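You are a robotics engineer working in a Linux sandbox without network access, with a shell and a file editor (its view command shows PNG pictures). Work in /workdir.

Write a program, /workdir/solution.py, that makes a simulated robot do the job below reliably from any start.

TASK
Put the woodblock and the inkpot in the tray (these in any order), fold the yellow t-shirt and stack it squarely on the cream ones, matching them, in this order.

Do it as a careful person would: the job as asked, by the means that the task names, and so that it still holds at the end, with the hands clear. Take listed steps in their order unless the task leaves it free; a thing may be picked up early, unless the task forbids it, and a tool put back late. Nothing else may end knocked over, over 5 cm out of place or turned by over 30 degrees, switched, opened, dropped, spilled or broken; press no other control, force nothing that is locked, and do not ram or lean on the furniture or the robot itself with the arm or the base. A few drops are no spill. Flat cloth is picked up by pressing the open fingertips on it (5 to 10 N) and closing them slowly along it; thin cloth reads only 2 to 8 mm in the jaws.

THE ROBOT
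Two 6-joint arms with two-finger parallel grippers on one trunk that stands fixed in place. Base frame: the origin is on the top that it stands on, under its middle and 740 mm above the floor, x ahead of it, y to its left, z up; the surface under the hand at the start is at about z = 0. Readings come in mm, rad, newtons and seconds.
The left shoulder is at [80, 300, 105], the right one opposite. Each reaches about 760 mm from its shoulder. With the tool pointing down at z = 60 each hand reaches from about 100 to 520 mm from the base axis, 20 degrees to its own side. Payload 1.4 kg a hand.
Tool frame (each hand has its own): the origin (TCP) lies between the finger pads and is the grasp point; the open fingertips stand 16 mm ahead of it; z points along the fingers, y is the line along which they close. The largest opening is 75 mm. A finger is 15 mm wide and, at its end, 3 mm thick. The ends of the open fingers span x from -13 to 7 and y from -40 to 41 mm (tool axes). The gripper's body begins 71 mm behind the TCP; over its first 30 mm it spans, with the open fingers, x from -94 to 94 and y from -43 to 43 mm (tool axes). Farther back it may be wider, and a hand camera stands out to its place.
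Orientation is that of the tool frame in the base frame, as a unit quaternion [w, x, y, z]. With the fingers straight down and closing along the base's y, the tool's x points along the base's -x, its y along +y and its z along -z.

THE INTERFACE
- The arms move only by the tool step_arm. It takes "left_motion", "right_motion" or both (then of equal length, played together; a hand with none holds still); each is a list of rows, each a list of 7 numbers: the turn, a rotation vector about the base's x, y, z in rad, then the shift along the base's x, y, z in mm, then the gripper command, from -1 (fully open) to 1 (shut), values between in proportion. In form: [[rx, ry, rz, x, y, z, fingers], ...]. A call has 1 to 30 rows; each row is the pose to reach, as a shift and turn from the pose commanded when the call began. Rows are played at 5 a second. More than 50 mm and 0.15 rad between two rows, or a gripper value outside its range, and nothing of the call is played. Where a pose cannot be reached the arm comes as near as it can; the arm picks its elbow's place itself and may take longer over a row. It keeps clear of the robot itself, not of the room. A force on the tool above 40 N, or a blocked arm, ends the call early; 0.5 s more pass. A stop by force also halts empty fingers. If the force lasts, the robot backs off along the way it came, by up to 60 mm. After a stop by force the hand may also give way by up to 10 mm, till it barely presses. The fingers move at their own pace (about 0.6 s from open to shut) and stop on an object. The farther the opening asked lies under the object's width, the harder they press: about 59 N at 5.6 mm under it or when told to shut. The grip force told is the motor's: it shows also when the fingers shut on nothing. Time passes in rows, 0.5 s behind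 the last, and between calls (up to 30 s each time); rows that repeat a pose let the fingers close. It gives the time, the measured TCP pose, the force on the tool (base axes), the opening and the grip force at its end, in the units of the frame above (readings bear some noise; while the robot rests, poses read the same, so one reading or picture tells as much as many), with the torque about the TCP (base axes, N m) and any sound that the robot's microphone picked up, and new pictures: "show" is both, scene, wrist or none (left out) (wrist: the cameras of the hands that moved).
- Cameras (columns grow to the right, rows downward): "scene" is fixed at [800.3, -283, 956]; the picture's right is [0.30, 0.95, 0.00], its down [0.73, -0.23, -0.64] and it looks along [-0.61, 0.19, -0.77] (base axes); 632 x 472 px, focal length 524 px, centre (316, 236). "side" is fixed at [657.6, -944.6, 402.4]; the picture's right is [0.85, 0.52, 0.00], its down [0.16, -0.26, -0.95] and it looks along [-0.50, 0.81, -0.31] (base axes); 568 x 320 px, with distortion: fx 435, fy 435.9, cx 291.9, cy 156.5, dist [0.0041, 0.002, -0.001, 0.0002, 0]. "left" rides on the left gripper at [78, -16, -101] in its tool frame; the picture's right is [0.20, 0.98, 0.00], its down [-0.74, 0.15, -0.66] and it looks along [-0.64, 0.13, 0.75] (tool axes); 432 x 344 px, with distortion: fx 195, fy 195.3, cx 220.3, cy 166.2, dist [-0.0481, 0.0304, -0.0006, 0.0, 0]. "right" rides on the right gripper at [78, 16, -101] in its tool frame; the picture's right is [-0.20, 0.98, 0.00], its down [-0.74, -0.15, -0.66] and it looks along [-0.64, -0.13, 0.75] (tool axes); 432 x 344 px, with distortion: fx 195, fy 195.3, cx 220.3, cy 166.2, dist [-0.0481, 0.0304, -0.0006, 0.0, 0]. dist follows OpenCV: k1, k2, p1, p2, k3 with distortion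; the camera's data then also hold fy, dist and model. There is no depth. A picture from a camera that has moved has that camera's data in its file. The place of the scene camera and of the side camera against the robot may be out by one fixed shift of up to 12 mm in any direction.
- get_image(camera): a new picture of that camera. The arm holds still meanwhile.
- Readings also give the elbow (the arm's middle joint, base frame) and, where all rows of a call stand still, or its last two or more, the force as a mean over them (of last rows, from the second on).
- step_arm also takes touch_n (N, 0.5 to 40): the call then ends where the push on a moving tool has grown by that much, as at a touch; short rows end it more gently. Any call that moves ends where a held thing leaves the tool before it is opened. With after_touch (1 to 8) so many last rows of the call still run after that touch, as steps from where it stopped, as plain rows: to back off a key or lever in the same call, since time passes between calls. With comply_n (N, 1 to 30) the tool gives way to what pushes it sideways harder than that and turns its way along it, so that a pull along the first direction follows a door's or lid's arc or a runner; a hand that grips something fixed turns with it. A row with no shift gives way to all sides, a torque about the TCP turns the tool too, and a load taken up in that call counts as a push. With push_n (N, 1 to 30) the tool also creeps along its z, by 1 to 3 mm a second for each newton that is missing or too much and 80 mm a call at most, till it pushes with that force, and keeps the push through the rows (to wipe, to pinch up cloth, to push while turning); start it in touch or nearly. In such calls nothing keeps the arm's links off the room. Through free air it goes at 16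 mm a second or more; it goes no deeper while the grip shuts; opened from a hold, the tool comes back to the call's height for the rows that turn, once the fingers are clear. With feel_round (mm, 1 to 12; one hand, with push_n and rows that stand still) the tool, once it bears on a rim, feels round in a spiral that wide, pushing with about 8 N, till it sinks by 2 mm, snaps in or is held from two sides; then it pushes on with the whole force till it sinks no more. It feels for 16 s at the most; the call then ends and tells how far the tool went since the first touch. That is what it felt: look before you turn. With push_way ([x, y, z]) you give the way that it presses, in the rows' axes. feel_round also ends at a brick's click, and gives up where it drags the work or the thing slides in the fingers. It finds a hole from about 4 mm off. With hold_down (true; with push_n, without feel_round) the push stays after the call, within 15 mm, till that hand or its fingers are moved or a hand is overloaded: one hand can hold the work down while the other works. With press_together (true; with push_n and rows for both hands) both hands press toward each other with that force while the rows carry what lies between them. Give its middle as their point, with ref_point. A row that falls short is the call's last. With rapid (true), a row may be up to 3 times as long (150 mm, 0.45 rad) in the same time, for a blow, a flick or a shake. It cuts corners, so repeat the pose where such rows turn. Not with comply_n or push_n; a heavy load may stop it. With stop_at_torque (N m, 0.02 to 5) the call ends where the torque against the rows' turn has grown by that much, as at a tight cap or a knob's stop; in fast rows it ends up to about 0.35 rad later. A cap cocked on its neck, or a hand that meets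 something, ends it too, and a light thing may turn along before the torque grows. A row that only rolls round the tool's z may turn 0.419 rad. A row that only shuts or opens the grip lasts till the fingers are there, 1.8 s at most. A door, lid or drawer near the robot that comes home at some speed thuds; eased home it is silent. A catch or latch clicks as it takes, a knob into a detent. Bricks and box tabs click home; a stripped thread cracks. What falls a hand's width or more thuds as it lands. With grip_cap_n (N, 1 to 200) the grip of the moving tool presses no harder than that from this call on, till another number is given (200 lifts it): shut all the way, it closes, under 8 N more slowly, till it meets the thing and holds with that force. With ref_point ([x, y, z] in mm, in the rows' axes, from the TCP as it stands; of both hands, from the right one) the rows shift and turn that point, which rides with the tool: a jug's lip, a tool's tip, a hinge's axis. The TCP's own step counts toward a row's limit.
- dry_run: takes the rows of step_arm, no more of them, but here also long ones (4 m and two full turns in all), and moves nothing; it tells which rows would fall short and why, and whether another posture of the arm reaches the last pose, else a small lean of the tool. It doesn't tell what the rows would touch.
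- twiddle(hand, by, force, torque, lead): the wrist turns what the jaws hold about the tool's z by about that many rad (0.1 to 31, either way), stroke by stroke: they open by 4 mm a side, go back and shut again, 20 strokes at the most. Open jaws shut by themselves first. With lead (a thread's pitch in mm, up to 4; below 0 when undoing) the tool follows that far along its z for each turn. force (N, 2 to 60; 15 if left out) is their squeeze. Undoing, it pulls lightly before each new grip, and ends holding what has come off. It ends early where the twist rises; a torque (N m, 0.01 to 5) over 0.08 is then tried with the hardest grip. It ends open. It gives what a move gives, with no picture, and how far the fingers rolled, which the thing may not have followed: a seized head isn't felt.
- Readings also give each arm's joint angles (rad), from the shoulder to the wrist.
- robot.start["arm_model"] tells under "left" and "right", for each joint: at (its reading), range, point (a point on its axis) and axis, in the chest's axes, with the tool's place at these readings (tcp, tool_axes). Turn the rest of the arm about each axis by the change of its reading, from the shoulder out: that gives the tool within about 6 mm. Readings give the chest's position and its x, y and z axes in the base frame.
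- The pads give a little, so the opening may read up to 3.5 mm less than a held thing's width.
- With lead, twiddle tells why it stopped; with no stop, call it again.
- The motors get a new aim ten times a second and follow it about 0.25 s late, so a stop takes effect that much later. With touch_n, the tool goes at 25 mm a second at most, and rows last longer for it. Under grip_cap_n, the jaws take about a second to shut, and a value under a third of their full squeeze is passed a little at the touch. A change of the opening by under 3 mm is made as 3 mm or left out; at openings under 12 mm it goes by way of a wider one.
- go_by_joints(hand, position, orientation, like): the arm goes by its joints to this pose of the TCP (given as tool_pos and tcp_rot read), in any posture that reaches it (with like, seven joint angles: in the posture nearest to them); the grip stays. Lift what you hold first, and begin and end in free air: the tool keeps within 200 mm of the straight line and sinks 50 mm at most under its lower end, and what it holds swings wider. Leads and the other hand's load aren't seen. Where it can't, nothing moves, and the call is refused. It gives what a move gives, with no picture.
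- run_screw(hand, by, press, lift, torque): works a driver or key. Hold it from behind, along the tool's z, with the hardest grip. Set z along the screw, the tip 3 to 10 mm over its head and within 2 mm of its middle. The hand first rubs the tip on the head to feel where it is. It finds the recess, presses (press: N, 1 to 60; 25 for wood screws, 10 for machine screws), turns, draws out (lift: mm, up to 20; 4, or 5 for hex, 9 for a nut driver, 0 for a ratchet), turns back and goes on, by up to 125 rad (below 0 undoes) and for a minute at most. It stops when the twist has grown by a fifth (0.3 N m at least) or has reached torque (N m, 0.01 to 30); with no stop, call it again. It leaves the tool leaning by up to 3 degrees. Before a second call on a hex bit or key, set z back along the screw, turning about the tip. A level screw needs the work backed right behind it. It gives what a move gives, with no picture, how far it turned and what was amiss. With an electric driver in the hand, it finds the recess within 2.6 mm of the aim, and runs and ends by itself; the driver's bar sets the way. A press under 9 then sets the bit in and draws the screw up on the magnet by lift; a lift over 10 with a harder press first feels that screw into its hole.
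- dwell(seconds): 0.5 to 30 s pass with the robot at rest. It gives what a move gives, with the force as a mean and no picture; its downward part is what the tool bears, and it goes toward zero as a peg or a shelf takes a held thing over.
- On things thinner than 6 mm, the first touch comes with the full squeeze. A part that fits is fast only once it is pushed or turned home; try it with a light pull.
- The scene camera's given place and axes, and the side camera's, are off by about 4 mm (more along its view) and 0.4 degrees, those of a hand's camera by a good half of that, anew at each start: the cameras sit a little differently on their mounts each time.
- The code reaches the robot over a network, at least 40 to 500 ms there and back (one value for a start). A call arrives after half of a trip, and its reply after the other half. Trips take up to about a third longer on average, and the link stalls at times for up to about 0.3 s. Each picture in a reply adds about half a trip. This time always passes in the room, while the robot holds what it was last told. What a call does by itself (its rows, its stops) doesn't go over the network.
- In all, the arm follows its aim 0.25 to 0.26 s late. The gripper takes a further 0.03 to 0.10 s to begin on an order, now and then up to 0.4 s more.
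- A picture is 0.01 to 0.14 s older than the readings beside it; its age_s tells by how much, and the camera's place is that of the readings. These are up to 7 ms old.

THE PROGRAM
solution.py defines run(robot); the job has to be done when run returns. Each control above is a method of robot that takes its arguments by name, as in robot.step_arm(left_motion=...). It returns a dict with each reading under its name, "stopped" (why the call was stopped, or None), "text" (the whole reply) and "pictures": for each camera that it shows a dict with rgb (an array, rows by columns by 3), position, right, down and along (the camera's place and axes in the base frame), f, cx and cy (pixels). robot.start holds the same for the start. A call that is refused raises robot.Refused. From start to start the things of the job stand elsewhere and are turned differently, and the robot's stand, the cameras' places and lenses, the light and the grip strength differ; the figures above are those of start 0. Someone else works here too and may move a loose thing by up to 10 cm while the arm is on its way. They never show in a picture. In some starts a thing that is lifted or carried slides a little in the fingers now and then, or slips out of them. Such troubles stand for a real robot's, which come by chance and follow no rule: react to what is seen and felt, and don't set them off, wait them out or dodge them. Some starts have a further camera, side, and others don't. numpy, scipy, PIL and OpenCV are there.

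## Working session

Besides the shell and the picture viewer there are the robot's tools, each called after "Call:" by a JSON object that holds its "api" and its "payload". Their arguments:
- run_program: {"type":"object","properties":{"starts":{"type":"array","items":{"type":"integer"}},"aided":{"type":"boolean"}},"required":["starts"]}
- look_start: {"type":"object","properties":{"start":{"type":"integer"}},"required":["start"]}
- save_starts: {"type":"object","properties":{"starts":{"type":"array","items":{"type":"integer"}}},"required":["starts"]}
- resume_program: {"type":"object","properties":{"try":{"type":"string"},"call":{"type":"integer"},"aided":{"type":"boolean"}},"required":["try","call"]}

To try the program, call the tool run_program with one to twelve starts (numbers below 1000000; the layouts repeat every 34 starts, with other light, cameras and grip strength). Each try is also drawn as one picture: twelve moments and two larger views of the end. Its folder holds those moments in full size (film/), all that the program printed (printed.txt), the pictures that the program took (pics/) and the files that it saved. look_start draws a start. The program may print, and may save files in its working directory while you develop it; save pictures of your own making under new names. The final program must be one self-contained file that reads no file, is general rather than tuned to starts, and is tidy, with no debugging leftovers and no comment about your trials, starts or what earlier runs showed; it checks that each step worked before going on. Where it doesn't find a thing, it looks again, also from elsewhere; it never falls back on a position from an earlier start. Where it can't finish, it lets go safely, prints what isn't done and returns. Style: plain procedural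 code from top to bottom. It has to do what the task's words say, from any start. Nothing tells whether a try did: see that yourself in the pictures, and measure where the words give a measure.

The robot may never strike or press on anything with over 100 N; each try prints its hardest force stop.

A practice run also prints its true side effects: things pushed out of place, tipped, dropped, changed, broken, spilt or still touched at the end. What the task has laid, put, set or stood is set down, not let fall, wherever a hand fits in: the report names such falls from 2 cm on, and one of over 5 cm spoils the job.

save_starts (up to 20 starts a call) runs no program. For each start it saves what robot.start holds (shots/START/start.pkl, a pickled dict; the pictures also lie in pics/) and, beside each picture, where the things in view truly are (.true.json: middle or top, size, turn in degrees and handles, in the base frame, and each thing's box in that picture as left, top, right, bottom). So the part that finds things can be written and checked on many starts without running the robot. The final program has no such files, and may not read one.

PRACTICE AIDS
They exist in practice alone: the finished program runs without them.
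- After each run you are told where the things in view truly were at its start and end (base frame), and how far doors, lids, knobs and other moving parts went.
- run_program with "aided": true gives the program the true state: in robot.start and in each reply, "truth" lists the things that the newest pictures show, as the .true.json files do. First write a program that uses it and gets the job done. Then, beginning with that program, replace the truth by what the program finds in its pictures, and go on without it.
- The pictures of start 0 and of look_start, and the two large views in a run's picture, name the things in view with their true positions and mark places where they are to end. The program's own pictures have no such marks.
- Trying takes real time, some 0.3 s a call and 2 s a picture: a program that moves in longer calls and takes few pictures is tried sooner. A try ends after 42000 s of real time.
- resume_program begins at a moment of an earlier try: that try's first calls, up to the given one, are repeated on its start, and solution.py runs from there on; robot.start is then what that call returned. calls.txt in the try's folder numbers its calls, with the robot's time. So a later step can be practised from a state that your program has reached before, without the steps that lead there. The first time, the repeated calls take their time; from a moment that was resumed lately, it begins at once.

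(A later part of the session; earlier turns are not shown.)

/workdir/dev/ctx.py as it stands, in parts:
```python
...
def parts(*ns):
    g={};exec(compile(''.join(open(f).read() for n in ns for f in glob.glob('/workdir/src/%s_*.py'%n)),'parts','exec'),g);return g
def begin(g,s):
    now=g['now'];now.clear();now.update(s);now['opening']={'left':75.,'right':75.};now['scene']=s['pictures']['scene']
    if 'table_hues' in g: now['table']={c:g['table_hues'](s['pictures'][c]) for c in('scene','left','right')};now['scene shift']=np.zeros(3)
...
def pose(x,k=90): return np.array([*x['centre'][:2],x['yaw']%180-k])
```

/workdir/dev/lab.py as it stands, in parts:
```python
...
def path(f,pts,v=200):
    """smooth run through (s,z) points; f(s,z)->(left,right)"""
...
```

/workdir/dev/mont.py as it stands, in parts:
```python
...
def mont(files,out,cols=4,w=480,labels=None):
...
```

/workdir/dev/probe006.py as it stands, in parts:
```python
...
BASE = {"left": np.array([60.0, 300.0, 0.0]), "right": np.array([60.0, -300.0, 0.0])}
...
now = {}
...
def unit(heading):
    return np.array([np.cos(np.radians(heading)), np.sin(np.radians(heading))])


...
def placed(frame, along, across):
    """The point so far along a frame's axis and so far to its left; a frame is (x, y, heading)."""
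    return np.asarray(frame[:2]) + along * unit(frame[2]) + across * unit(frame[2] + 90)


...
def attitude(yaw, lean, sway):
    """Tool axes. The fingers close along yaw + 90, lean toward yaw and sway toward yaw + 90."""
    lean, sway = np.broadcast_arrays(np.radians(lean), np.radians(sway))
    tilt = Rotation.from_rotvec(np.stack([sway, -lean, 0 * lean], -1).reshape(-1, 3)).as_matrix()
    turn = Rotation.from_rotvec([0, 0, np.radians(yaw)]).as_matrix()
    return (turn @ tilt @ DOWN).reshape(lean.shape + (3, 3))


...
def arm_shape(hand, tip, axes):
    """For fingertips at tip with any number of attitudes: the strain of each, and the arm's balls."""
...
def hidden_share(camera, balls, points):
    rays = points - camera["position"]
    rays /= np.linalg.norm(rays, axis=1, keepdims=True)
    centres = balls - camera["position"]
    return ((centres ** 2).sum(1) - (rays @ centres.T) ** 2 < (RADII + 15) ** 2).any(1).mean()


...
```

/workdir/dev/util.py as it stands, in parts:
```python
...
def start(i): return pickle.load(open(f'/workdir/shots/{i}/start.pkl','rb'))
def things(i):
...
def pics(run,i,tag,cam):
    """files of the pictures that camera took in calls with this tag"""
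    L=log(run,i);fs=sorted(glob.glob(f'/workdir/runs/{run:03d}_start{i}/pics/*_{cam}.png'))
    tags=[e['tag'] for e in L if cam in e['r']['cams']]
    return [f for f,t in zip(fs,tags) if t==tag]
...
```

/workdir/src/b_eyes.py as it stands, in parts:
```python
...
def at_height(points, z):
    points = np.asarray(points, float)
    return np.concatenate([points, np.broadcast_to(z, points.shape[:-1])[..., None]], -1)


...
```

```bash
cd /workdir; cat dev/cloth.py; cat dev/util.py; cat dev/replay.py; cat dev/mont.py; ls runs | head -60; cat /tmp/v1.py /tmp/v3.py
```

```text
"""local two-layer shirt (XPBD) + rasteriser"""
import numpy as np,cv2
from scipy.spatial import Delaunay
from jit import jit,arr
H0=11.5
def pattern():
    half=[((0,56),'s'),((42,142),'s'),((122,246),'o'),((192,192),'s'),((176,165),'s'),((440,165),'o')]
    pts=[(np.array(p,float),k) for p,k in half];pts+=[(np.array([p[0],-p[1]]),k) for (p,_),k in zip(pts[::-1],['s','s','o','s','s','n'])]
    out=[];key={};U=[];side=[];T=[]
    for face,depth in ((1,58),(-1,13)):
        B=[];seam=[]
        for i,(p,k) in enumerate(pts):
            q=pts[(i+1)%len(pts)][0]
            if k=='n':
                t=np.linspace(0,np.pi,200);c=np.stack([depth*np.sin(t),-56*np.cos(t)],1);s=np.r_[0,np.cumsum(np.linalg.norm(np.diff(c,axis=0),axis=1))];n=round(s[-1]/H0)
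                seg=[c[np.searchsorted(s,s[-1]*j/n)] for j in range(n)]
            else: n=max(1,round(np.linalg.norm(q-p)/H0));seg=[p+(q-p)*j/n for j in range(n)]
            B+=seg;seam+=[k=='s' or j==0 for j in range(n)]
        B=np.array(B);poly=B.astype(np.float32)
        rg=np.random.RandomState(face+5)
        G=np.array([(u+(j%2)*H0/2,j*H0*.866) for j in range(-26,27) for u in np.arange(0,440,H0)])+rg.randn(53*39,2)*.5
        G=G[[cv2.pointPolygonTest(poly,tuple(map(float,g)),True)>H0*.55 for g in G]]
        Q=np.vstack([B,G])
        for it in range(6):
            t=Delaunay(Q).simplices;t=t[[cv2.pointPolygonTest(poly,tuple(map(float,c)),True)>1 for c in Q[t].mean(1)]]
            if it==5: break
            s=np.zeros_like(Q);n=np.zeros(len(Q))
            for a in range(3): np.add.at(s,t[:,a],Q[t].sum(1)-Q[t[:,a]]);np.add.at(n,t[:,a],2)
            Q[len(B):]=(s/n[:,None])[len(B):]
        ix=[]
        for j,q in enumerate(Q):
            sm=j<len(B) and seam[j];k=(round(q[0],2),round(q[1],2))
            if sm and k in key: ix.append(key[k]);continue
            ix.append(len(U));U.append(q);side.append(0 if sm else face)
            if sm: key[k]=ix[-1]
        a,b=Q[t[:,1]]-Q[t[:,0]],Q[t[:,2]]-Q[t[:,0]];f=(a[:,0]*b[:,1]-a[:,1]*b[:,0])*face<0;t[f]=t[f][:,::-1]
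        T+=[(*np.array(ix)[x],face) for x in t]
    return np.array(U),np.array(side),np.array(T)
UV,SIDE,TRI=pattern();N=len(UV);NT=len(TRI)
ed={}
for t in TRI:
    for k in range(3): ed.setdefault(tuple(sorted((t[k],t[(k+1)%3]))),[]).append(t[(k+2)%3])
rg=np.random.RandomState(0);EL=list(ed);rg.shuffle(EL);NE=len(EL);BL=[(*e,*ed[e]) for e in EL if len(ed[e])==2];NB=len(BL)
X=arr('X',N,'v');P=arr('P',N,'v');V=arr('V',N,'v');E=arr('E',2*NE,'i');RL=arr('RL',NE,'f');BI=arr('BI',4*NB,'i');BK=arr('BK',2*NB,'v');T=arr('T',4*NT,'i');TG=arr('TG',4*NT,'v')
HEAD=arr('HEAD',32768,'i');NEXT=arr('NEXT',NT,'i');CEN=arr('CEN',NT,'v');MAXC=200000;CI=arr('CI',2*MAXC,'i');CS=arr('CS',MAXC,'f');K=arr('K',16,'i');F=arr('F',16,'f')
BOX=arr('BOX',64,'v');AT=arr('AT',256,'i');AW=arr('AW',256,'v');AP=arr('AP',256,'v');AV=arr('AV',256,'v')
UVV=arr('UVV',N,'v');UVT=arr('UVT',NT,'v');UVV[:,:2]=UV;UVV[:,2]=SIDE;UVT[:,:2]=UV[TRI[:,:3]].mean(1);UVT[:,2]=TRI[:,3]
E[:]=np.array(EL).ravel();RL[:]=[np.linalg.norm(UV[a]-UV[b]) for a,b in EL];BI[:]=np.array(BL).ravel();T[:]=TRI.ravel()
def cot(a,b): return a@b/abs(a[0]*b[1]-a[1]*b[0])
def area(a,b): return abs(a[0]*b[1]-a[1]*b[0])/2
MASS=sum(area(UV[t[1]]-UV[t[0]],UV[t[2]]-UV[t[0]]) for t in TRI)/N;DT=1/1500
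KS=[];AS=[]
for a,b,c,d in BL:
    e=UV[b]-UV[a];c1,c2,c3,c4=cot(e,UV[c]-UV[a]),cot(e,UV[d]-UV[a]),cot(-e,UV[c]-UV[b]),cot(-e,UV[d]-UV[b])
    KS.append([c1/(c1+c3),c2/(c2+c4),(c1+c3)/np.sqrt(e@e),(c2+c4)/np.sqrt(e@e),e@e]);AS.append(area(e,UV[c]-UV[a])+area(e,UV[d]-UV[a]))
KS=np.array(KS);AS=np.array(AS)
def material(c=15,mu_t=.5,mu_c=.6,damp=3.,squash=.3,th=2.):
    p,q,a,b,ee=KS.T;den=a*a+b*b+(a*p+b*q)**2+(a*(1-p)+b*(1-q))**2+MASS*AS/ee/(9810*c**3*DT*DT)
    BK[:NB]=np.stack([p,q,a/den,b/den],1)
    F[:6]=[mu_t,mu_c,1-damp*DT,squash,th,0]
@jit
def geom():
    for t in range(0,4*NT,4):
        a=X[T[t]];u=X[T[t+1]]-a;v=X[T[t+2]]-a;n=cross(u,v);s=1/(dot(n,n)+1e-6)
        TG[t]=a;TG[t+1]=n*sqrt(s);TG[t+2]=cross(v,n)*s;TG[t+3]=cross(n,u)*s
@jit
def broad():
    geom()
    for i in range(32768): HEAD[i]=-1
    for t in range(NT):
        c=(X[T[4*t]]+X[T[4*t+1]]+X[T[4*t+2]])*.333333;CEN[t]=c;c=c*.08
        h=(int(c.x)&31)|((int(c.y)&31)<<5)|((int(c.z)&31)<<10);NEXT[t]=HEAD[h];HEAD[h]=t
    m=0
    for i in range(N):
        p=X[i];c=p*.08;cx=int(c.x);cy=int(c.y);cz=int(c.z)
        for z in range(cz-1,cz+2):
            for y in range(cy-1,cy+2):
                for x in range(cx-1,cx+2):
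                    t=HEAD[(x&31)|((y&31)<<5)|((z&31)<<10)]
                    while t>=0:
                        r=p-CEN[t]
                        if dot(r,r)<130:
                            q=4*t;r=p-TG[q];d=dot(r,TG[q+1]);u=dot(r,TG[q+2]);v=dot(r,TG[q+3])
                            if abs(d)<6 and min(u,v,1-u-v)>-.33 and T[q]!=i and T[q+1]!=i and T[q+2]!=i and m<MAXC:
                                CI[2*m]=i;CI[2*m+1]=q;CS[m]=1.
                                r=UVV[i]-UVT[t]
                                if d<0 or r.x*r.x+r.y*r.y<70 and UVV[i].z*UVT[t].z<0: CS[m]=-1.
                                m+=1
                        t=NEXT[t]
    K[0]=m
@jit
def sub():
    g=vec(0,0,-9810*1.0)*DT;f=F[2];sq=F[3]*.5;th=F[4]
    for i in range(N):
        v=(V[i]+g)*f;P[i]=X[i];X[i]=X[i]+v*DT
    for k in range(NB):
        q=4*k;a=BI[q];b=BI[q+1];c=BI[q+2];d=BI[q+3];w=BK[k];o=X[a]
        e=X[b]-o;u=cross(e,X[c]-o);v=cross(X[d]-o,e);s=1/sqrt(vec(dot(u,u),dot(v,v),dot(e,e),1)+1e-4);u=u*s.x;v=v*s.y
        h=sqrt(max(dot(u,v)*.5+.5,1e-4));h=min(max(dot(cross(u,v),e)*s.z/(2*h*(1+h)),-1),1);h=h*(4-.86*h*h)
        u=u*(h*w.z);v=v*(h*w.w)
        X[c]+=u;X[d]+=v;r=u*w.x+v*w.y;X[b]-=r;X[a]=o-u-v+r
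    for k in range(NE):
        a=E[2*k];b=E[2*k+1];r=X[b]-X[a];e=1-RL[k]/sqrt(dot(r,r));r=r*max(e*.5,e*sq)
        X[a]+=r;X[b]-=r
    for k in range(K[2]):
        q=AT[k];a=T[q];b=T[q+1];c=T[q+2];w=AW[k];AP[k]+=AV[k]
        r=(AP[k]-X[a]*w.x-X[b]*w.y-X[c]*w.z)*w.w
        X[a]+=r*w.x;X[b]+=r*w.y;X[c]+=r*w.z
    geom()
    for k in range(K[0]):
        i=CI[2*k];q=CI[2*k+1];r=X[i]-TG[q];n=TG[q+1]*CS[k];h=dot(r,n)
        if h>th+.3: continue
        u=dot(r,TG[q+2]).x;v=dot(r,TG[q+3]).x;w=1-u-v;o=min(u,v,w)
        if o<-.03:
            if h<0: CS[k]=-CS[k]
            if o<-.2: continue
        u=max(u,0);v=max(v,0);w=max(w,0);s=1/(u+v+w);u*=s;v*=s;w*=s
        a=T[q];b=T[q+1];c=T[q+2];r=X[i]-X[a]*w-X[b]*u-X[c]*v
        if o<-.03:
            h=sqrt(dot(r,r))+1e-6;n=r/h
        else: h=dot(r,n)
        if h>=th: continue
        e=min(th-h,1.);m=r-(P[i]-P[a]*w-P[b]*u-P[c]*v);mn=dot(m,n);m=m-n*mn
        e=min(e,max(-mn,0)+.06)
        r=(n*e-m*min(1,F[1]*e/(sqrt(dot(m,m))+1e-9)))/(1+u*u+v*v+w*w)
        X[i]+=r;X[a]-=r*w;X[b]-=r*u;X[c]-=r*v
    for k in range(0,4*K[1],4):
        o=BOX[k];hs=BOX[k+1];ax=BOX[k+2];ay=vec(-ax.y,ax.x,0);rad=BOX[k+3].x
        for i in range(N):
            r=X[i]-o
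            if r.z>hs.z+rad: continue
            r=vec(dot(r,ax),dot(r,ay),r.z);r=r-min(max(r,-hs),hs);h=sqrt(dot(r,r))
            if h>=rad or h<1e-6: continue
            n=(ax*r.x+ay*r.y+vec(0,0,r.z))/h;e=rad-h;m=X[i]-P[i];m=m-n*dot(m,n)
            X[i]+=n*e-m*min(1,BOX[k+3].y*e/(sqrt(dot(m,m))+1e-9))
    top=0.
    for i in range(N):
        v=(X[i]-P[i])/DT;V[i]=v;top+=dot(v,v)
    F[5]=sqrt(top/N)
@jit
def advance(n:int):
    for j in range(n):
        broad()
        for k in range(10): sub()
def boxes(L):
    """(centre, half size, yaw deg, rounding, mu)"""
    for k,(c,h,yaw,rad,mu) in enumerate(L):
        BOX[4*k:4*k+4]=[[*c,0],[*(np.array(h)-rad),0],[np.cos(np.radians(yaw)),np.sin(np.radians(yaw)),0,0],[rad+1,mu,0,0]]
    K[1]=len(L)
def flat(p,yaw):
    c,s=np.cos(np.radians(yaw)),np.sin(np.radians(yaw))
    X[:,0]=p[0]+c*UV[:,0]-s*UV[:,1];X[:,1]=p[1]+s*UV[:,0]+c*UV[:,1];X[:,2]=2.3+1.2*SIDE;V[:]=0
def hits(p):
    """layers under the point p, top first: (z, triangle, weights)"""
    A=X[TRI[:,:3],:3].astype(float);u=A[:,1]-A[:,0];v=A[:,2]-A[:,0];r=np.array(p[:2])-A[:,0,:2];d=u[:,0]*v[:,1]-u[:,1]*v[:,0]+1e-9
    a=(r[:,0]*v[:,1]-r[:,1]*v[:,0])/d;b=(u[:,0]*r[:,1]-u[:,1]*r[:,0])/d;W=np.stack([1-a-b,a,b],1)
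    return sorted([(W[t]@A[t,:,2],t,W[t]) for t in np.where(W.min(1)>=0)[0]],key=lambda x:-x[0])
def near(u,v,face=1): return int(np.argmin(np.hypot(UV[:,0]-u,UV[:,1]-v)+1000*(SIDE==-face)))
# ---- rasteriser: screen triangles -> triangle id and weights per pixel
MW=1400;ZB=arr('ZB',MW*1000,'f');IB=arr('IB',MW*1000,'v');SV=arr('SV',3*NT+9000,'v')
@jit
def raster(n:int,w:int,h:int):
    for i in range(w*h): ZB[i]=0.
    for t in range(n):
        a=SV[3*t];b=SV[3*t+1];c=SV[3*t+2];lo=min(a,b,c);hi=max(a,b,c)
        if lo.z<=0: continue
        u=b-a;v=c-a;d=1/(u.x*v.y-u.y*v.x+1e-9)
        for y in range(max(int(lo.y)+1,0),min(int(hi.y)+1,h)):
            for x in range(max(int(lo.x)+1,0),min(int(hi.x)+1,w)):
                rx=x-a.x;ry=y-a.y;p=(rx*v.y-ry*v.x)*d;q=(u.x*ry-u.y*rx)*d
                if min(p,q,1-p-q)>=-1e-4:
                    z=a.z+p*u.z+q*v.z
                    if z>ZB[y*w+x]: ZB[y*w+x]=z;IB[y*w+x]=vec(p*b.z/z,q*c.z/z,t)
def texture(face):
    im=np.zeros((450,520,3),np.uint8);im[:]=(225,185,70);c=lambda u,v:(int(v+260),int(u));dk=(170,135,50)
    cv2.line(im,c(418,-170),c(418,170),dk,2)
    for r in (0,): cv2.ellipse(im,c(0,0),(78,80 if face>0 else 30),0,0,180,dk,3)
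    for s in (1,-1): cv2.polylines(im,[np.array([c(26,130*s),c(90,131*s),c(140,142*s),c(172,166*s)])],False,dk,2);cv2.line(im,c(92,232*s),c(175,186*s),dk,2)
    if face>0:
        for v in range(-55,56,11): cv2.line(im,c(128+v*.15,v-6),c(172+v*.15,v+4),(70,105,60),5)
    return im
TEX=np.stack([texture(1),texture(-1)]).astype(np.float32)
def draw(project,eye,w,h,extra=None,tint=False):
    """project(points)->(x,y,1/depth); extra=(triangles n,3,3 ; colours n,3). Returns rgb, mask, 1/depth"""
    A=X[:,:3].astype(float);S=project(A)[TRI[:,:3]].reshape(-1,3)
    if extra is not None: S=np.vstack([S,project(extra[0].reshape(-1,3))])
    SV[:len(S),:3]=S;raster(len(S)//3,w,h)
    z=ZB[:w*h].reshape(h,w).copy();m=z>0;I=IB[:w*h].reshape(h,w,4)[m];t=I[:,2].astype(int);col=np.zeros((len(t),3));c=t<NT
    fn=np.cross(A[TRI[:,1]]-A[TRI[:,0]],A[TRI[:,2]]-A[TRI[:,0]]);vn=np.zeros_like(A)
    for k in range(3): np.add.at(vn,TRI[:,k],fn)
    tc=t[c];W=np.stack([1-I[c,0]-I[c,1],I[c,0],I[c,1]],1)[...,None];v=TRI[tc,:3]
    n=(vn[v]*W).sum(1);n/=np.linalg.norm(n,axis=1,keepdims=True)+1e-9;uv=(UV[v]*W).sum(1);out=((eye-A[v[:,0]])*fn[tc]).sum(1)>0;n[~out]*=-1
    back=(TRI[tc,3]<0)|~out;tx=TEX[back.astype(int),np.clip(uv[:,0],0,449).astype(int),np.clip(uv[:,1]+260,0,519).astype(int)]
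    if tint: tx[TRI[tc,3]<0]*=[1,.72,.9];tx[abs(uv[:,1])>131+np.clip(uv[:,0]-110,0,70)*.6]*=[.8,1,2.4]
    col[c]=tx*(.55+.47*np.clip(n@[.35,.3,.887],-.5,1))[:,None]
    if extra is not None: col[~c]=extra[1][t[~c]-NT]
    im=np.zeros((h,w,3),np.float32);im[m]=col
    return im,m,z
def view(c,look=(0,0,-1),up=(-1,0,0),mm=700,n=420,extra=None):
    a=np.array(look,float);a/=np.linalg.norm(a);r=np.cross(a,up);r/=np.linalg.norm(r);d=np.cross(a,r);eye=np.array(c)-a*4000;k=2*n/mm*4000
    def project(A): A=A-eye;z=A@a;return np.stack([n+k*(A@r)/z,n+k*(A@d)/z,1/z],1)
    im,m,z=draw(project,eye,2*n,2*n,extra,True);im[~m]=(110,125,110)
    dep=np.where(m,1/np.maximum(z,1e-9),4600).astype(np.float32);im*=np.clip(1-np.clip(dep-cv2.GaussianBlur(cv2.erode(dep,np.ones((3,3))),(0,0),2)-2,0,8)/20,0,1)[...,None]
    return cv2.resize(np.clip(im,0,255).astype(np.uint8),(n,n),interpolation=cv2.INTER_AREA)[...,::-1].copy()
material()
if __name__=='__main__':
    import time;from mont import mont
    print(N,NT,NE,NB);boxes([((0,0,-50),(2000,2000,50),0,8,.5)]);flat((100,0),0);t=time.time();advance(150);print(time.time()-t,K[0],F[5],X[:,2].max(),np.ptp(X[UV[:,0]>400,1]))
    ims=[view((320,0,0)),view((320,0,0),(-1,.5,-.5),(0,0,1))]
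    k=0;J=[near(97,235),near(97,-235)]
    for j in J:
        for z,t,w in hits(X[j]): AT[k]=4*t;AW[k]=[*w,1/(w@w)];AP[k]=[*X[j,:2],z,0];k+=1
    K[2]=k
    for d,s in (((0,0,450),2),((0,0,0),1.5),((-100,0,-100),1),((-345,0,-345),2),((0,0,0),.5)):
        AV[:k,:3]=np.array(d)/(s*1500);t=time.time();advance(int(s*150));print((time.time()-t)/s,K[0],F[5],X[:,2].min(),X[:,2].max())
        ims.append(view(X[:,:3].mean(0),(-1,.7,-.5),(0,0,1)))
    K[2]=0;advance(150);print(F[5],X[:,2].max());ims.append(view(X[:,:3].mean(0)))
    mont(ims,'/workdir/pics/m.png',4,420)
import pickle,json,numpy as np,cv2
def proj(p,P):
    d=np.asarray(P,float)-np.array(p['position']);x=d@p['right'];y=d@p['down'];z=d@p['along']
    x,y=x/z,y/z
    if p.get('dist') is not None:
        k1,k2,p1,p2,k3=p['dist'];r=x*x+y*y;s=1+k1*r+k2*r*r+k3*r**3
        x,y=x*s+2*p1*x*y+p2*(r+2*x*x),y*s+p1*(r+2*y*y)+2*p2*x*y
    return np.stack([p['f']*x+p['cx'],p.get('fy',p['f'])*y+p['cy']],-1)
def start(i): return pickle.load(open(f'/workdir/shots/{i}/start.pkl','rb'))
def things(i):
    T={}
    for c in ['side','left','right','scene']:
        for x in json.load(open(f'/workdir/shots/{i}/pics/000_{c}.true.json'))['things']:
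            n=x['name']
            if n=='tray' and 'top' in x: n='traytop'
            if n.startswith('folded'): n='cream%d'%(x['centre'][2]>30)
            T[n]=x
    return T
def load(f):
    p=json.load(open(f[:-4]+'.json'));p['rgb']=cv2.imread(f)[...,::-1].copy()
    for k in ('position','right','down','along'):p[k]=np.array(p[k])
    return p
import glob
def topview(p,x0=0,x1=620,y0=-800,y1=200,z=3,s=1.):
    X,Y=np.meshgrid(np.arange(x0,x1,s),np.arange(y0,y1,s),indexing='ij')
    uv=proj(p,np.stack([X,Y,z+0*X],-1)).astype(np.float32)
    return cv2.remap(p['rgb'][...,::-1].copy(),uv[...,0],uv[...,1],cv2.INTER_CUBIC)
def log(run,i): return pickle.load(open(f'/workdir/runs/{run:03d}_start{i}/log.pkl','rb'))
def pics(run,i,tag,cam):
    """files of the pictures that camera took in calls with this tag"""
    L=log(run,i);fs=sorted(glob.glob(f'/workdir/runs/{run:03d}_start{i}/pics/*_{cam}.png'))
    tags=[e['tag'] for e in L if cam in e['r']['cams']]
    return [f for f,t in zip(fs,tags) if t==tag]
def yel(e): return ([x for x in e['r'].get('truth') or [] if x['name'].startswith('yel')] or [None])[0]
def crop(p,P,mm,n=480):
    u=proj(p,P);s=np.dot(np.array(P)-p['position'],p['along'])/p['f'];k=n/(mm/s)
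    return cv2.warpAffine(p['rgb'][...,::-1].copy(),np.array([[k,0,n/2-k*u[0]],[0,k,n/2-k*u[1]]]),(n,n),flags=cv2.INTER_CUBIC)
"""real rows of run 6 on the local cloth, drawn from the real cameras"""
import os,sys;os.environ['Q']='1'
from ctx import *
import sim,lab,cloth
from lab import X,V,Rz,Rot
g=prog('/workdir/dev/probe006.py');mat=eval(sys.argv[1]);ims=[];labs=[];np.set_printoptions(precision=0,suppress=True,linewidth=200)
def both(s,i,tag,k,cam,P,mm):
    at(g,6,i,tag,k);p=g['now']['pictures'][cam];a=util.crop(p,P,mm,300);q=dict(p,dist=None)
    def project(A): d=A-q['position'];z=d@q['along'];return np.c_[(util.proj(q,A)-util.proj(q,P))*300/mm*((P-q['position'])@q['along'])/q['f']+150,1/z]
    im,m,z=cloth.draw(project,q['position'],300,300);im[~m]=(120,130,120);ims.extend([a,np.clip(im,0,255).astype(np.uint8)[...,::-1].copy()]);labs.extend(['%d %s'%(i,tag),'local'])
for i in map(int,sys.argv[3:]):
    s=sim.Sim(i,g);cloth.material(*mat);p=s.T['cream1'];lab.world(s.front,(*p['centre'][:2],p['yaw']-90));s.dragged=True;s.picture=lambda n:None;L=util.log(6,i)
    N={n[0]:n[1:] for e in L[::-1] for n in e.get('notes',[]) if isinstance(n[0],str)};col=N['collar'][1]+[*N['collar'][3],0]
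    cloth.flat(col[:2],col[2]);lab.world(2000,(-900,0,0));lab.wait(.6);go=False
    def pose(r,h): return np.array(r[h+'_tool_pos']),Rot.from_quat(np.roll(r[h+'_tcp_rot'],-1)).as_matrix()
    for e in L:
        if 'left_tool_pos' not in e['r']: continue
        go=go or e['tag']=='shoulder_pinch'
        if go:
            a=dict(e['args']);a.pop('show',None)
            for h in sim.HS:
                s.c[h]=(*pose(last['r'],h),last['opening'][h]);m=a.get(h+'_motion')
                if m:
                    m=np.array(m);err=pose(e['r'],h)[0]-s.c[h][0]-m[-1,3:6];m[:,3:6]+=np.linspace(0,1,len(m)+1)[1:,None]*err*[1,1,'push_n' not in a];a[h+'_motion']=m.tolist()
            s.step_arm(**a);P=(s.c['left'][0]+s.c['right'][0])/2
            if e['tag']=='hang':
                both(s,i,'hang',-1,'side',P-[0,0,200],560);lab.world(s.front,(*p['centre'][:2],p['yaw']-90));O=N['O'][0]
                print(i,'hang hem',[[*g['in_frame'](O,c).round().astype(int).tolist(),int(c[2])] for c in (lab.at(440,-166),lab.at(440,166))],'real',[[*g['in_frame'](O,c).round().astype(int).tolist(),int(c[2])] for c in N['hang'][1][:2]])
            if e['tag']=='half_let':
                lab.wait(1);O2=N['O2'][0];A=g['in_frame'](O2,X[:,:2]);both(s,i,'look3',0,'scene',np.array([*g['placed'](O2,70,0),10]),480)
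                print('   far',A[abs(A[:,1])<30,0].max().round(),'near',A[:,0].min().round(),'top',X[:,2].max().round(),'real',N['half far'][0][2],N['half far'][2].min(),N['half far'][5]);break
        last=e
mont(ims,sys.argv[2],4,300,labs)
import sys,cv2,numpy as np
def mont(files,out,cols=4,w=480,labels=None):
    ims=[]
    for k,f in enumerate(files):
        im=cv2.imread(f) if isinstance(f,str) else f
        im=cv2.resize(im,(w,int(w*im.shape[0]/im.shape[1])),interpolation=cv2.INTER_CUBIC if w>im.shape[1] else cv2.INTER_AREA)
        t=labels[k] if labels else (f.split('/')[-3][-8:]+' '+f.split('/')[-1][:-4] if isinstance(f,str) else str(k))
        cv2.putText(im,t,(3,13),0,.45,(0,0,0),3);cv2.putText(im,t,(3,13),0,.45,(255,255,255),1)
        ims.append(im)
    rows=[]
    for k in range(0,len(ims),cols):
        r=ims[k:k+cols];h=max(i.shape[0] for i in r)
        r=[np.pad(i,((0,h-i.shape[0]),(0,0),(0,0))) for i in r]
        r=np.hstack(r);rows.append(np.pad(r,((0,0),(0,cols*w-r.shape[1]),(0,0))))
    cv2.imwrite(out,np.vstack(rows))
if __name__=='__main__':
    mont(sys.argv[3:],'/workdir/pics/m.png',int(sys.argv[1]),int(sys.argv[2]))
003_start8
004_start0
004_start1
004_start10
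004_start15
004_start17
004_start19
004_start22
004_start24
004_start28
004_start29
004_start6
004_start8
005_start0
005_start1
005_start11
005_start13
005_start15
005_start17
005_start19
005_start22
005_start28
005_start3
005_start6
005_start8
006_start1
006_start13
006_start15
006_start17
006_start18
006_start19
006_start24
006_start25
006_start26
006_start3
006_start6
006_start9
import sys;sys.path.insert(0,'/workdir/dev')
from ctx import *
import time
np.set_printoptions(precision=0,suppress=True,linewidth=200)
g=parts('a','b');now=g['now']
def test(i,lab):
    T=util.things(i);cam=g['look']('scene');out=[];t=time.time();e0=None
    for n,k in(('tray','tray'),('pile','cream1'),('inkpot','inkpot'),('woodblock','woodblock')):
        f=g['find'](n,cam);q=now['fits'][-1][1]
        if f is None: out.append('%s NONE %s'%(n[:3],q));continue
        e=f-pose(T[k],0 if n=='woodblock' else 90);e[2]=g['wrap'](2*e[2])/2*(n!='inkpot')
        if e0 is None: e0=e*[1,1,0]
        else: e-=e0
        out.append('%s %s %s'%(n[:3],e,q))
    y=T['yellow t-shirt'];oc=np.array(y['own_corners']);ad=g['heading_of'](oc[2]-oc[3])-g['heading_of']([144,-145]);heap=np.array([*y['centre'][:2],ad])
    c=g['end_of'](g['shirt_map'](cam,3),108,32)
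    print(lab,i,*out,'cuff',None if c is None else g['in_frame'](heap,c-(0 if e0 is None else e0[:2])),round(time.time()-t,1))
for i in range(34): begin(g,util.start(i));test(i,'s')
for i in (19,15,13,1,3,18,26,25,6,17,24,9): at(g,6,i,'look0');test(i,'6')
import sys;sys.path.insert(0,'/workdir/dev')
from ctx import *
np.set_printoptions(precision=0,suppress=True,linewidth=200)
g=parts('a','b');now=g['now']
for i in (19,15,13,1,3,18,26,25,6,17,24,9):
    out=[];T=util.things(i)
    for n in('inkpot','woodblock'):
      for tag in('_hover','_down'):
        e=at(g,6,i,n+tag,-1);t=[x for x in e['r']['truth'] if x['name']==n][0];f=g['find'](n,g['look']('left'),g['tip_of']('left'),130);R=g['tool_axes']('left')
        out.append('%s %s'%(None if f is None else np.array([*((f[:2]-t['centre'][:2])@R[:2,:2]),g['wrap'](2*(f[2]-t['yaw']))/2*(n!='inkpot')]),max(now['fits'][-1][1]+[0])))
    for tag in('inkpot_carry','inkpot_set','woodblock_carry','woodblock_set'):
        e=at(g,6,i,tag,-1);f=g['find']('tray',g['look']('left'),g['tip_of']('left'),130);R=g['tool_axes']('left')
        out.append('T%s %s'%(None if f is None else np.array([*((f-pose(T['tray']))[:2]@R[:2,:2]),f[2]-pose(T['tray'])[2]]),max(now['fits'][-1][1]+[0])))
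    t=[x for x in e['r']['truth'] if x['name']=='woodblock'][0];out.append((g['tip_of']('left')-t['centre'])@R)
    f=g['find']('woodblock',g['look']('left'),g['tip_of']('left'),60,10);g_=g['find']('inkpot',g['look']('left'),g['tip_of']('left'),130,10);out.append((f is not None,g_ is not None))
    print(i,*out)
```

```bash
cd /workdir; ls runs/006_start13 runs/006_start13/pics | head -90; cat > /tmp/m1.py <<'E'
import sys;sys.path.insert(0,'/workdir/dev')
from ctx import *
ims=[];labs=[]
for i in (19,13,1):
    for tag in ('look1','look2','look3','look4'):
        f=util.pics(6,i,tag,'scene')
        if f: ims.append(f[-1]);labs.append('%d %s'%(i,tag))
mont(ims,'/workdir/pics/m.png',4,480,labs)
E
python3 /tmp/m1.py
```

```text
runs/006_start13:
calls.txt
film
film.png
log.pkl
pics
printed.txt
solution.py

runs/006_start13/pics:
000_left.json
000_left.png
000_right.json
000_right.png
000_scene.json
000_scene.png
000_side.json
000_side.png
001_left.json
001_left.png
001_right.json
001_right.png
001_scene.json
001_scene.png
006_left.json
006_left.png
006_scene.json
006_scene.png
007_left.json
007_left.png
008_left.json
008_left.png
009_left.json
009_left.png
009_scene.json
009_scene.png
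010_left.json
010_left.png
012_left.json
012_left.png
012_scene.json
012_scene.png
013_left.json
013_left.png
014_left.json
014_left.png
015_left.json
015_left.png
015_scene.json
015_scene.png
016_left.json
016_left.png
019_left.json
019_left.png
019_right.json
019_right.png
019_scene.json
019_scene.png
020_right.json
020_right.png
021_right.json
021_right.png
022_right.json
022_right.png
024_scene.json
024_scene.png
026_left.json
026_left.png
026_right.json
026_right.png
026_scene.json
026_scene.png
027_left.json
027_left.png
027_right.json
027_right.png
028_left.json
028_left.png
028_right.json
028_right.png
029_left.json
029_left.png
029_right.json
029_right.png
031_left.json
031_left.png
031_right.json
031_right.png
031_scene.json
031_scene.png
```

View /workdir/pics/m.png

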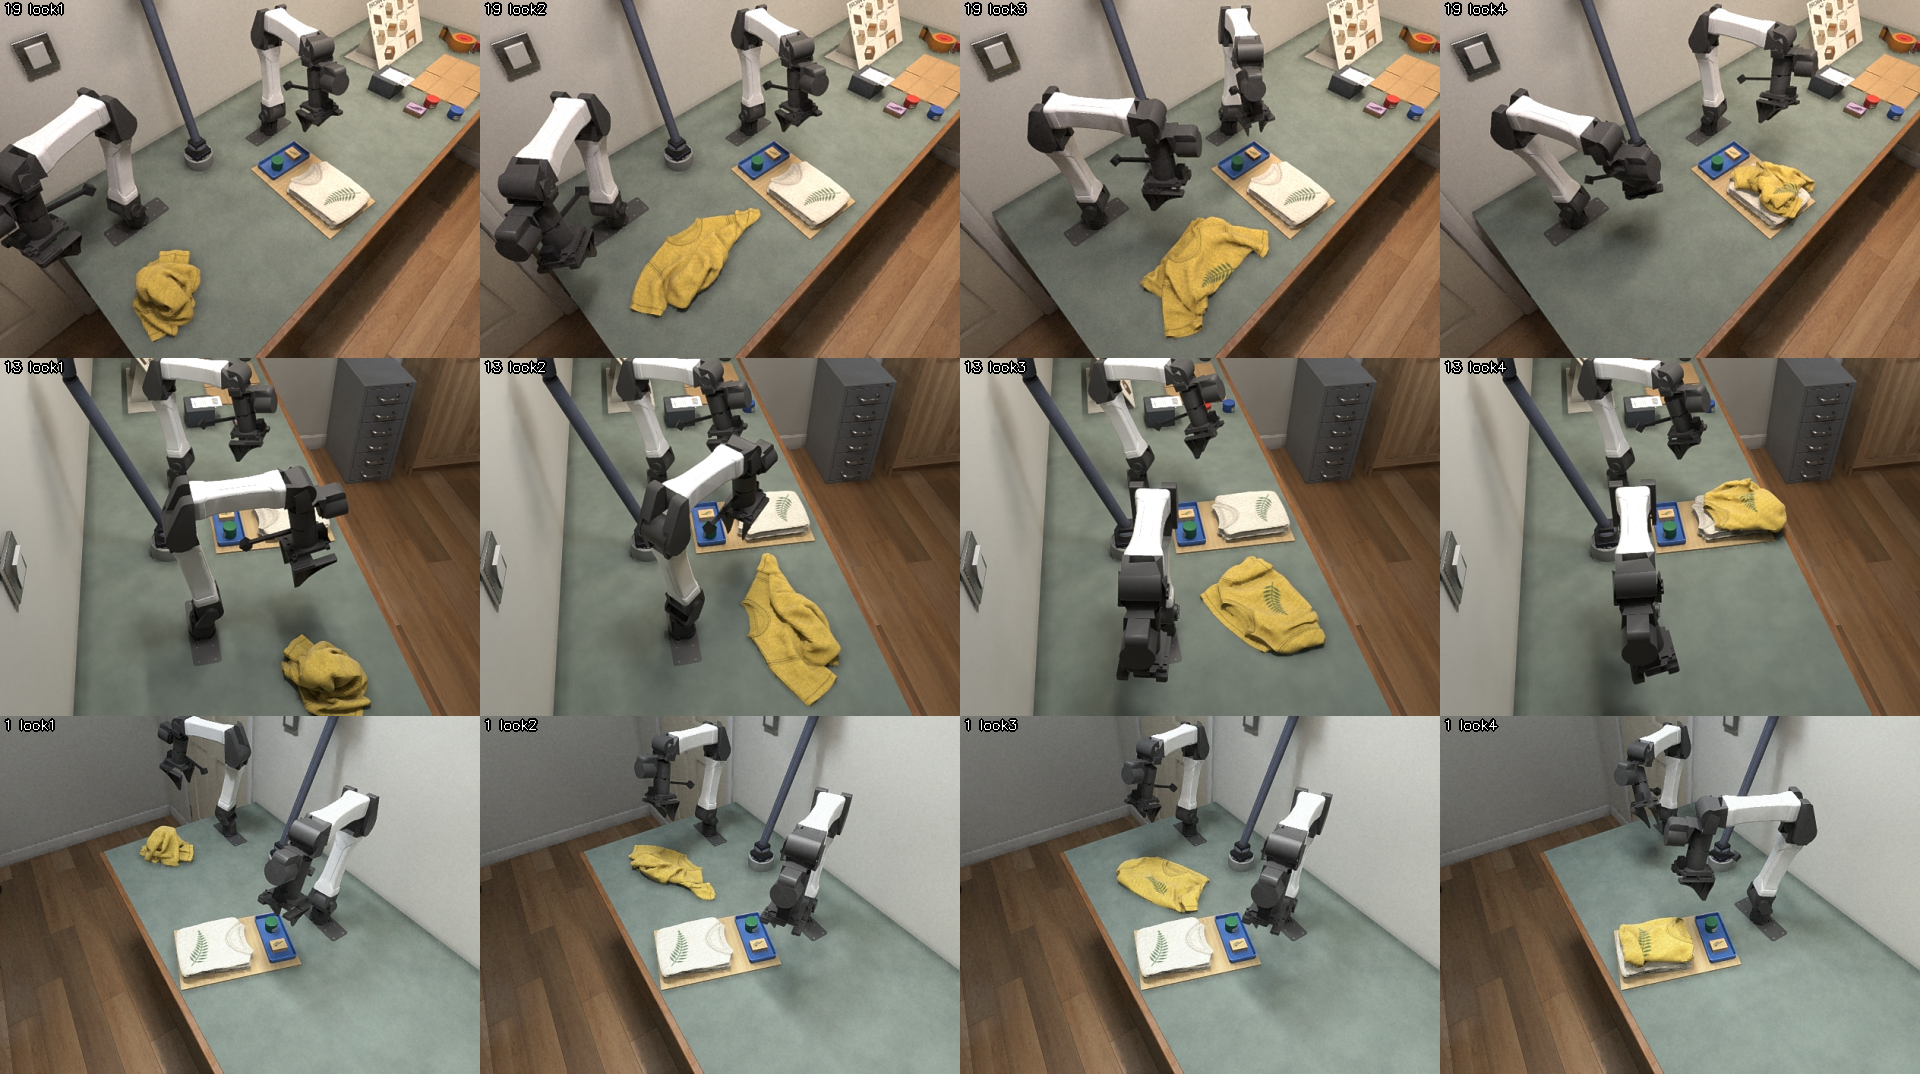

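```bash
cd /workdir; cat > /tmp/l1.py <<'E'
import sys;sys.path.insert(0,'/workdir/dev')
from ctx import *
np.set_printoptions(precision=0,suppress=True,linewidth=200)
g=parts('a','b');now=g['now']
for i in range(34):
    s=util.start(i);begin(g,s);T=util.things(i);p=pose(T['cream1']);tr=pose(T['tray']);y=T['yellow t-shirt']
    cam=g['look']('scene');tab=(abs(cam['warm'])<.08)&(abs(cam['golden'])<.1)|(g['likeness'](cam,'shirt')>0)
    m=g['from_above'](cam,np.where(tab,1,-1)*cam['free'],0);G=g['GRID'];row=m[150:225].mean(0);ys=G[0,:,1]
    k=np.where((row<-.5)&(ys<-350))[0];edge=ys[k].max() if len(k) else None
    o=[g['in_frame'](tr,T[n]['centre']) for n in('inkpot','woodblock')]
    others=[x for n,x in T.items() if n not in('inkpot','woodblock','tray','traytop','cream0','cream1','stock board','yellow t-shirt') and 'centre' in x]
    d=[min([np.hypot(*(np.array(x['centre'][:2])-T[n]['centre'][:2]))-max(x['size'][:2])/2 for x in others]+[999]) for n in('inkpot','woodblock')]
    print(i,'pile',p,'heap',np.array(y['centre'][:2]),'edge',edge,'obj',*o,'sep',round(np.linalg.norm(o[0]-o[1])),'oth',np.round(d))
E
python3 /tmp/l1.py; sed -n '/def hand_offset/,/^def /p' dev/b_eyes006.py
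```

```text
0 pile [359.  42.  -2.] heap [ 266. -548.] edge -678.0 obj [188. 262.] [301. 292.] sep 117 oth [316. 314.]
1 pile [431. 231. -18.] heap [ 354. -316.] edge None obj [ 57. 209.] [199. 276.] sep 157 oth [350. 353.]
2 pile [401.  40.   0.] heap [ 174. -576.] edge None obj [137. 189.] [227. 179.] sep 91 oth [291. 312.]
3 pile [430. -12.  -9.] heap [ 362. -516.] edge None obj [ 99. 236.] [189. 255.] sep 92 oth [337. 339.]
4 pile [412.  34.  -2.] heap [ 300. -626.] edge None obj [124. 171.] [188. 196.] sep 69 oth [314. 299.]
5 pile [415.  97.   1.] heap [ 316. -449.] edge -668.0 obj [102. 210.] [207. 199.] sep 105 oth [316. 332.]
6 pile [362. -27. -12.] heap [ 183. -599.] edge -774.0 obj [ 91. 215.] [241. 259.] sep 156 oth [318. 321.]
7 pile [394.  28.  -1.] heap [ 213. -518.] edge -674.0 obj [118. 247.] [261. 292.] sep 149 oth [346. 326.]
8 pile [453. 308.   0.] heap [ 277. -207.] edge -434.0 obj [115. 212.] [227. 250.] sep 118 oth [351. 323.]
9 pile [339.  78.   7.] heap [ 160. -522.] edge None obj [163. 191.] [302. 191.] sep 139 oth [307. 313.]
10 pile [421. 364.   8.] heap [ 346. -192.] edge -420.0 obj [178. 207.] [299. 214.] sep 121 oth [154. 272.]
11 pile [409. 147.  13.] heap [ 277. -409.] edge -770.0 obj [243. 233.] [299. 192.] sep 70 oth [285. 320.]
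12 pile [366.  27.   2.] heap [ 213. -536.] edge -766.0 obj [191. 173.] [290. 179.] sep 99 oth [322. 331.]
13 pile [382.  62.  -1.] heap [ 320. -493.] edge None obj [133. 241.] [220. 280.] sep 95 oth [317. 285.]
14 pile [368.  34. -12.] heap [ 213. -529.] edge -674.0 obj [115. 233.] [174. 287.] sep 81 oth [343. 309.]
15 pile [388.  93.  14.] heap [ 324. -491.] edge None obj [206. 219.] [327. 159.] sep 136 oth [312. 366.]
16 pile [370. -19.  -5.] heap [ 239. -659.] edge -772.0 obj [140. 248.] [272. 267.] sep 133 oth [289. 308.]
17 pile [353.  -2.   2.] heap [ 195. -592.] edge -722.0 obj [142. 267.] [267. 235.] sep 129 oth [308. 357.]
18 pile [373.  79.   9.] heap [ 323. -510.] edge -664.0 obj [232. 234.] [327. 191.] sep 104 oth [307. 357.]
19 pile [410. 190.  -5.] heap [ 312. -372.] edge -522.0 obj [189. 257.] [284. 260.] sep 95 oth [324. 349.]
20 pile [364. -21.  -2.] heap [ 225. -648.] edge -762.0 obj [143. 256.] [220. 237.] sep 79 oth [284. 308.]
21 pile [342.   5.   7.] heap [ 148. -576.] edge -718.0 obj [162. 278.] [313. 267.] sep 151 oth [295. 316.]
22 pile [389. -15. -15.] heap [ 189. -551.] edge None obj [ 67. 228.] [219. 250.] sep 153 oth [283. 324.]
23 pile [433. 110.  -8.] heap [ 273. -422.] edge None obj [ 90. 227.] [189. 208.] sep 101 oth [323. 360.]
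24 pile [404. 100.   7.] heap [ 197. -521.] edge None obj [157. 222.] [260. 194.] sep 106 oth [304. 335.]
25 pile [398.   7.   6.] heap [ 300. -613.] edge -772.0 obj [122. 202.] [220. 215.] sep 98 oth [322. 303.]
26 pile [387.  58.  -4.] heap [ 285. -526.] edge None obj [135. 271.] [264. 219.] sep 139 oth [287. 367.]
27 pile [371.  -3.  -2.] heap [ 209. -607.] edge -774.0 obj [140. 237.] [275. 198.] sep 141 oth [287. 349.]
28 pile [378.   4.  -8.] heap [ 242. -522.] edge -760.0 obj [127. 215.] [238. 237.] sep 113 oth [295. 307.]
29 pile [463. 376.   3.] heap [ 346. -286.] edge None obj [111. 182.] [202. 196.] sep 92 oth [318. 306.]
30 pile [370.  -3.  -8.] heap [ 225. -582.] edge None obj [145. 190.] [239. 229.] sep 102 oth [330. 321.]
31 pile [356.  91.  21.] heap [ 259. -514.] edge None obj [235. 201.] [318. 184.] sep 85 oth [330. 321.]
32 pile [407.  36.  -2.] heap [ 227. -595.] edge None obj [100. 187.] [229. 166.] sep 130 oth [296. 336.]
33 pile [402.  20.  -3.] heap [ 240. -550.] edge None obj [158. 178.] [257. 208.] sep 104 oth [322. 322.]
def hand_offset(hand, shirt, z, guess):
    """How far from its place in the map the hand's own camera sees the shirt, close round the fingertips."""
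    reach = np.arange(-110.0, 111.0, CELL)
    grid = tip_of(hand)[:2] + np.stack(np.meshgrid(reach, reach, indexing="ij"), -1)
    camera = look(hand)
    seen = from_above(camera, yellow_in(camera), z, grid) * np.exp(-(reach[:, None] ** 2 + reach ** 2) / (2 * 50 ** 2))
    shifts = np.arange(-34.0, 35.0, CELL)
    wide = np.arange(-144.0, 145.0, CELL)
    mapped = read_map(shirt, tip_of(hand)[:2] - guess + np.stack(np.meshgrid(wide, wide, indexing="ij"), -1))
    seen = seen.astype(np.float32)
    clash = (cv2.matchTemplate(abs(mapped), abs(seen), cv2.TM_CCORR) - cv2.matchTemplate(mapped, seen, cv2.TM_CCORR))
    clash = cv2.resize(clash + (shifts[:, None] ** 2 + shifts ** 2) * 0.15, None, fx=3, fy=3, interpolation=cv2.INTER_CUBIC)
    return guess - (shifts[0] + (np.array(np.unravel_index(clash.argmin(), clash.shape)) - 1) * CELL / 3)
```

```bash
cd /workdir; cat > /tmp/l2.py <<'E'
import sys;sys.path.insert(0,'/workdir/dev')
from ctx import *
np.set_printoptions(precision=2,suppress=True,linewidth=200)
g=parts('a','b','c');now=g['now'];globals().update({k:v for k,v in g.items() if not k.startswith('__')})
for i in (9,13,18,20,21,23,26,30,31,1,8,10,11):
    s=util.start(i);begin(g,s);T=util.things(i);p=pose(T['cream1']);out=[]
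    for nm,fr,L,W in(('pile',p,260,230),('half',p+[0,-40,0],280,400),('rough',(300,p[1]-330,0),260,480)):
      pts=at_height([placed(fr,a*L,b*W) for a in np.linspace(-.5,.5,9) for b in np.linspace(-.5,.5,9)],48. if nm!='rough' else 5.)
      for hand in(['right'] if now['scene']['position'][1]<0 else ['left','right']):
        for opts in(((220,170),(380,170)),((220,170),(380,170),(500,170)),((220,170),(380,170),(500,170),(620,120))):
            o=[]
            for hd in (range(-105,61,15) if hand=='right' else range(-30,91,15)):
                for r,z in opts:
                    tip=np.array([*(BASE[hand][:2]+r*unit(hd)),z])
                    if tip[1]<p[1]-720 or tip[1]>p[1]+420 or abs(tip[1])<110: continue
                    st,b=arm_shape(hand,tip,attitude(hd,10+max(r-420,0)/4,0));o.append((round(hidden_share(now['scene'],b,pts),2),r,hd))
            out.append('%s%s'%(nm[0]+hand[0],tuple(float(x) for x in min(o))))
    print(i,now['scene']['position'].round(),*[o.replace('.0,',',').replace(' ','').replace('.0)',')') for o in out])
E
python3 /tmp/l2.py
```

```text
9 [-138. -718.  840.] pr(0,380,-60) pr(0,380,-60) pr(0,380,-60) hr(0.19,380,-60) hr(0.19,380,-60) hr(0.16,620,-30) rr(0.16,220,45) rr(0.11,500,60) rr(0.11,500,60)
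13 [    4. -1033.  1030.] pr(0,220,-105) pr(0,220,-105) pr(0,220,-105) hr(0,220,-105) hr(0,220,-105) hr(0,220,-105) rr(0,220,-105) rr(0,220,-105) rr(0,220,-105)
18 [ -38. -611.  923.] pr(0,220,-105) pr(0,220,-105) pr(0,220,-105) hr(0,220,-75) hr(0,220,-75) hr(0,220,-75) rr(0.12,220,-105) rr(0.11,500,60) rr(0.11,500,60)
20 [ -73. -651.  972.] pr(0,380,-105) pr(0,380,-105) pr(0,380,-105) hr(0,380,-105) hr(0,380,-105) hr(0,380,-105) rr(0.04,220,45) rr(0.02,500,60) rr(0.02,500,60)
21 [  19. -737.  896.] pr(0,380,-105) pr(0,380,-105) pr(0,380,-105) hr(0,380,-105) hr(0,380,-105) hr(0,380,-105) rr(0,220,-105) rr(0,220,-105) rr(0,220,-105)
23 [ 105. -630.  887.] pr(0,220,-105) pr(0,220,-105) pr(0,220,-105) hr(0,220,-105) hr(0,220,-105) hr(0,220,-105) rr(0,220,-105) rr(0,220,-105) rr(0,220,-105)
26 [ -89. -735.  758.] pr(0.21,220,-105) pr(0.16,500,-45) pr(0.16,500,-45) hr(0.21,220,-105) hr(0.21,220,-105) hr(0.2,620,60) rr(0.09,220,45) rr(0.06,500,60) rr(0.06,500,60)
30 [  88. -666.  951.] pr(0,220,-105) pr(0,220,-105) pr(0,220,-105) hr(0,220,-105) hr(0,220,-105) hr(0,220,-105) rr(0,220,-105) rr(0,220,-105) rr(0,220,-105)
31 [ -85. -741.  824.] pr(0.14,380,-45) pr(0.04,500,-30) pr(0,620,-30) hr(0.28,220,-105) hr(0.26,500,-30) hr(0.23,620,-30) rr(0.12,220,45) rr(0.1,500,60) rr(0.1,500,60)
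1 [674. 774. 831.] pl(0,220,-30) pl(0,220,-30) pl(0,220,-30) pr(0,220,-45) pr(0,220,-45) pr(0,220,-45) hl(0,220,-30) hl(0,220,-30) hl(0,220,-30) hr(0,220,-45) hr(0,220,-45) hr(0,220,-45) rl(0,220,30) rl(0,220,30) rl(0,220,30) rr(0,220,-45) rr(0,220,-45) rr(0,220,-45)
8 [591. 821. 831.] pl(0,220,-30) pl(0,220,-30) pl(0,220,-30) pr(0,220,-30) pr(0,220,-30) pr(0,220,-30) hl(0,220,-30) hl(0,220,-30) hl(0,220,-30) hr(0,220,-30) hr(0,220,-30) hr(0,220,-30) rl(0,220,45) rl(0,220,45) rl(0,220,45) rr(0,220,-30) rr(0,220,-30) rr(0,220,-30)
10 [ 604. 1093. 1072.] pl(0,220,-30) pl(0,220,-30) pl(0,220,-30) pr(0,220,0) pr(0,220,0) pr(0,220,0) hl(0,220,-30) hl(0,220,-30) hl(0,220,-30) hr(0,220,0) hr(0,220,0) hr(0,220,0) rl(0,220,60) rl(0,220,60) rl(0,220,60) rr(0,220,0) rr(0,220,0) rr(0,220,0)
11 [345. 975. 989.] pl(0,220,60) pl(0,220,60) pl(0,220,60) pr(0,220,-105) pr(0,220,-105) pr(0,220,-105) hl(0,220,60) hl(0,220,60) hl(0,220,60) hr(0,220,-105) hr(0,220,-105) hr(0,220,-105) rl(0,220,60) rl(0,220,60) rl(0,220,60) rr(0,220,-105) rr(0,220,-105) rr(0,220,-105)
```

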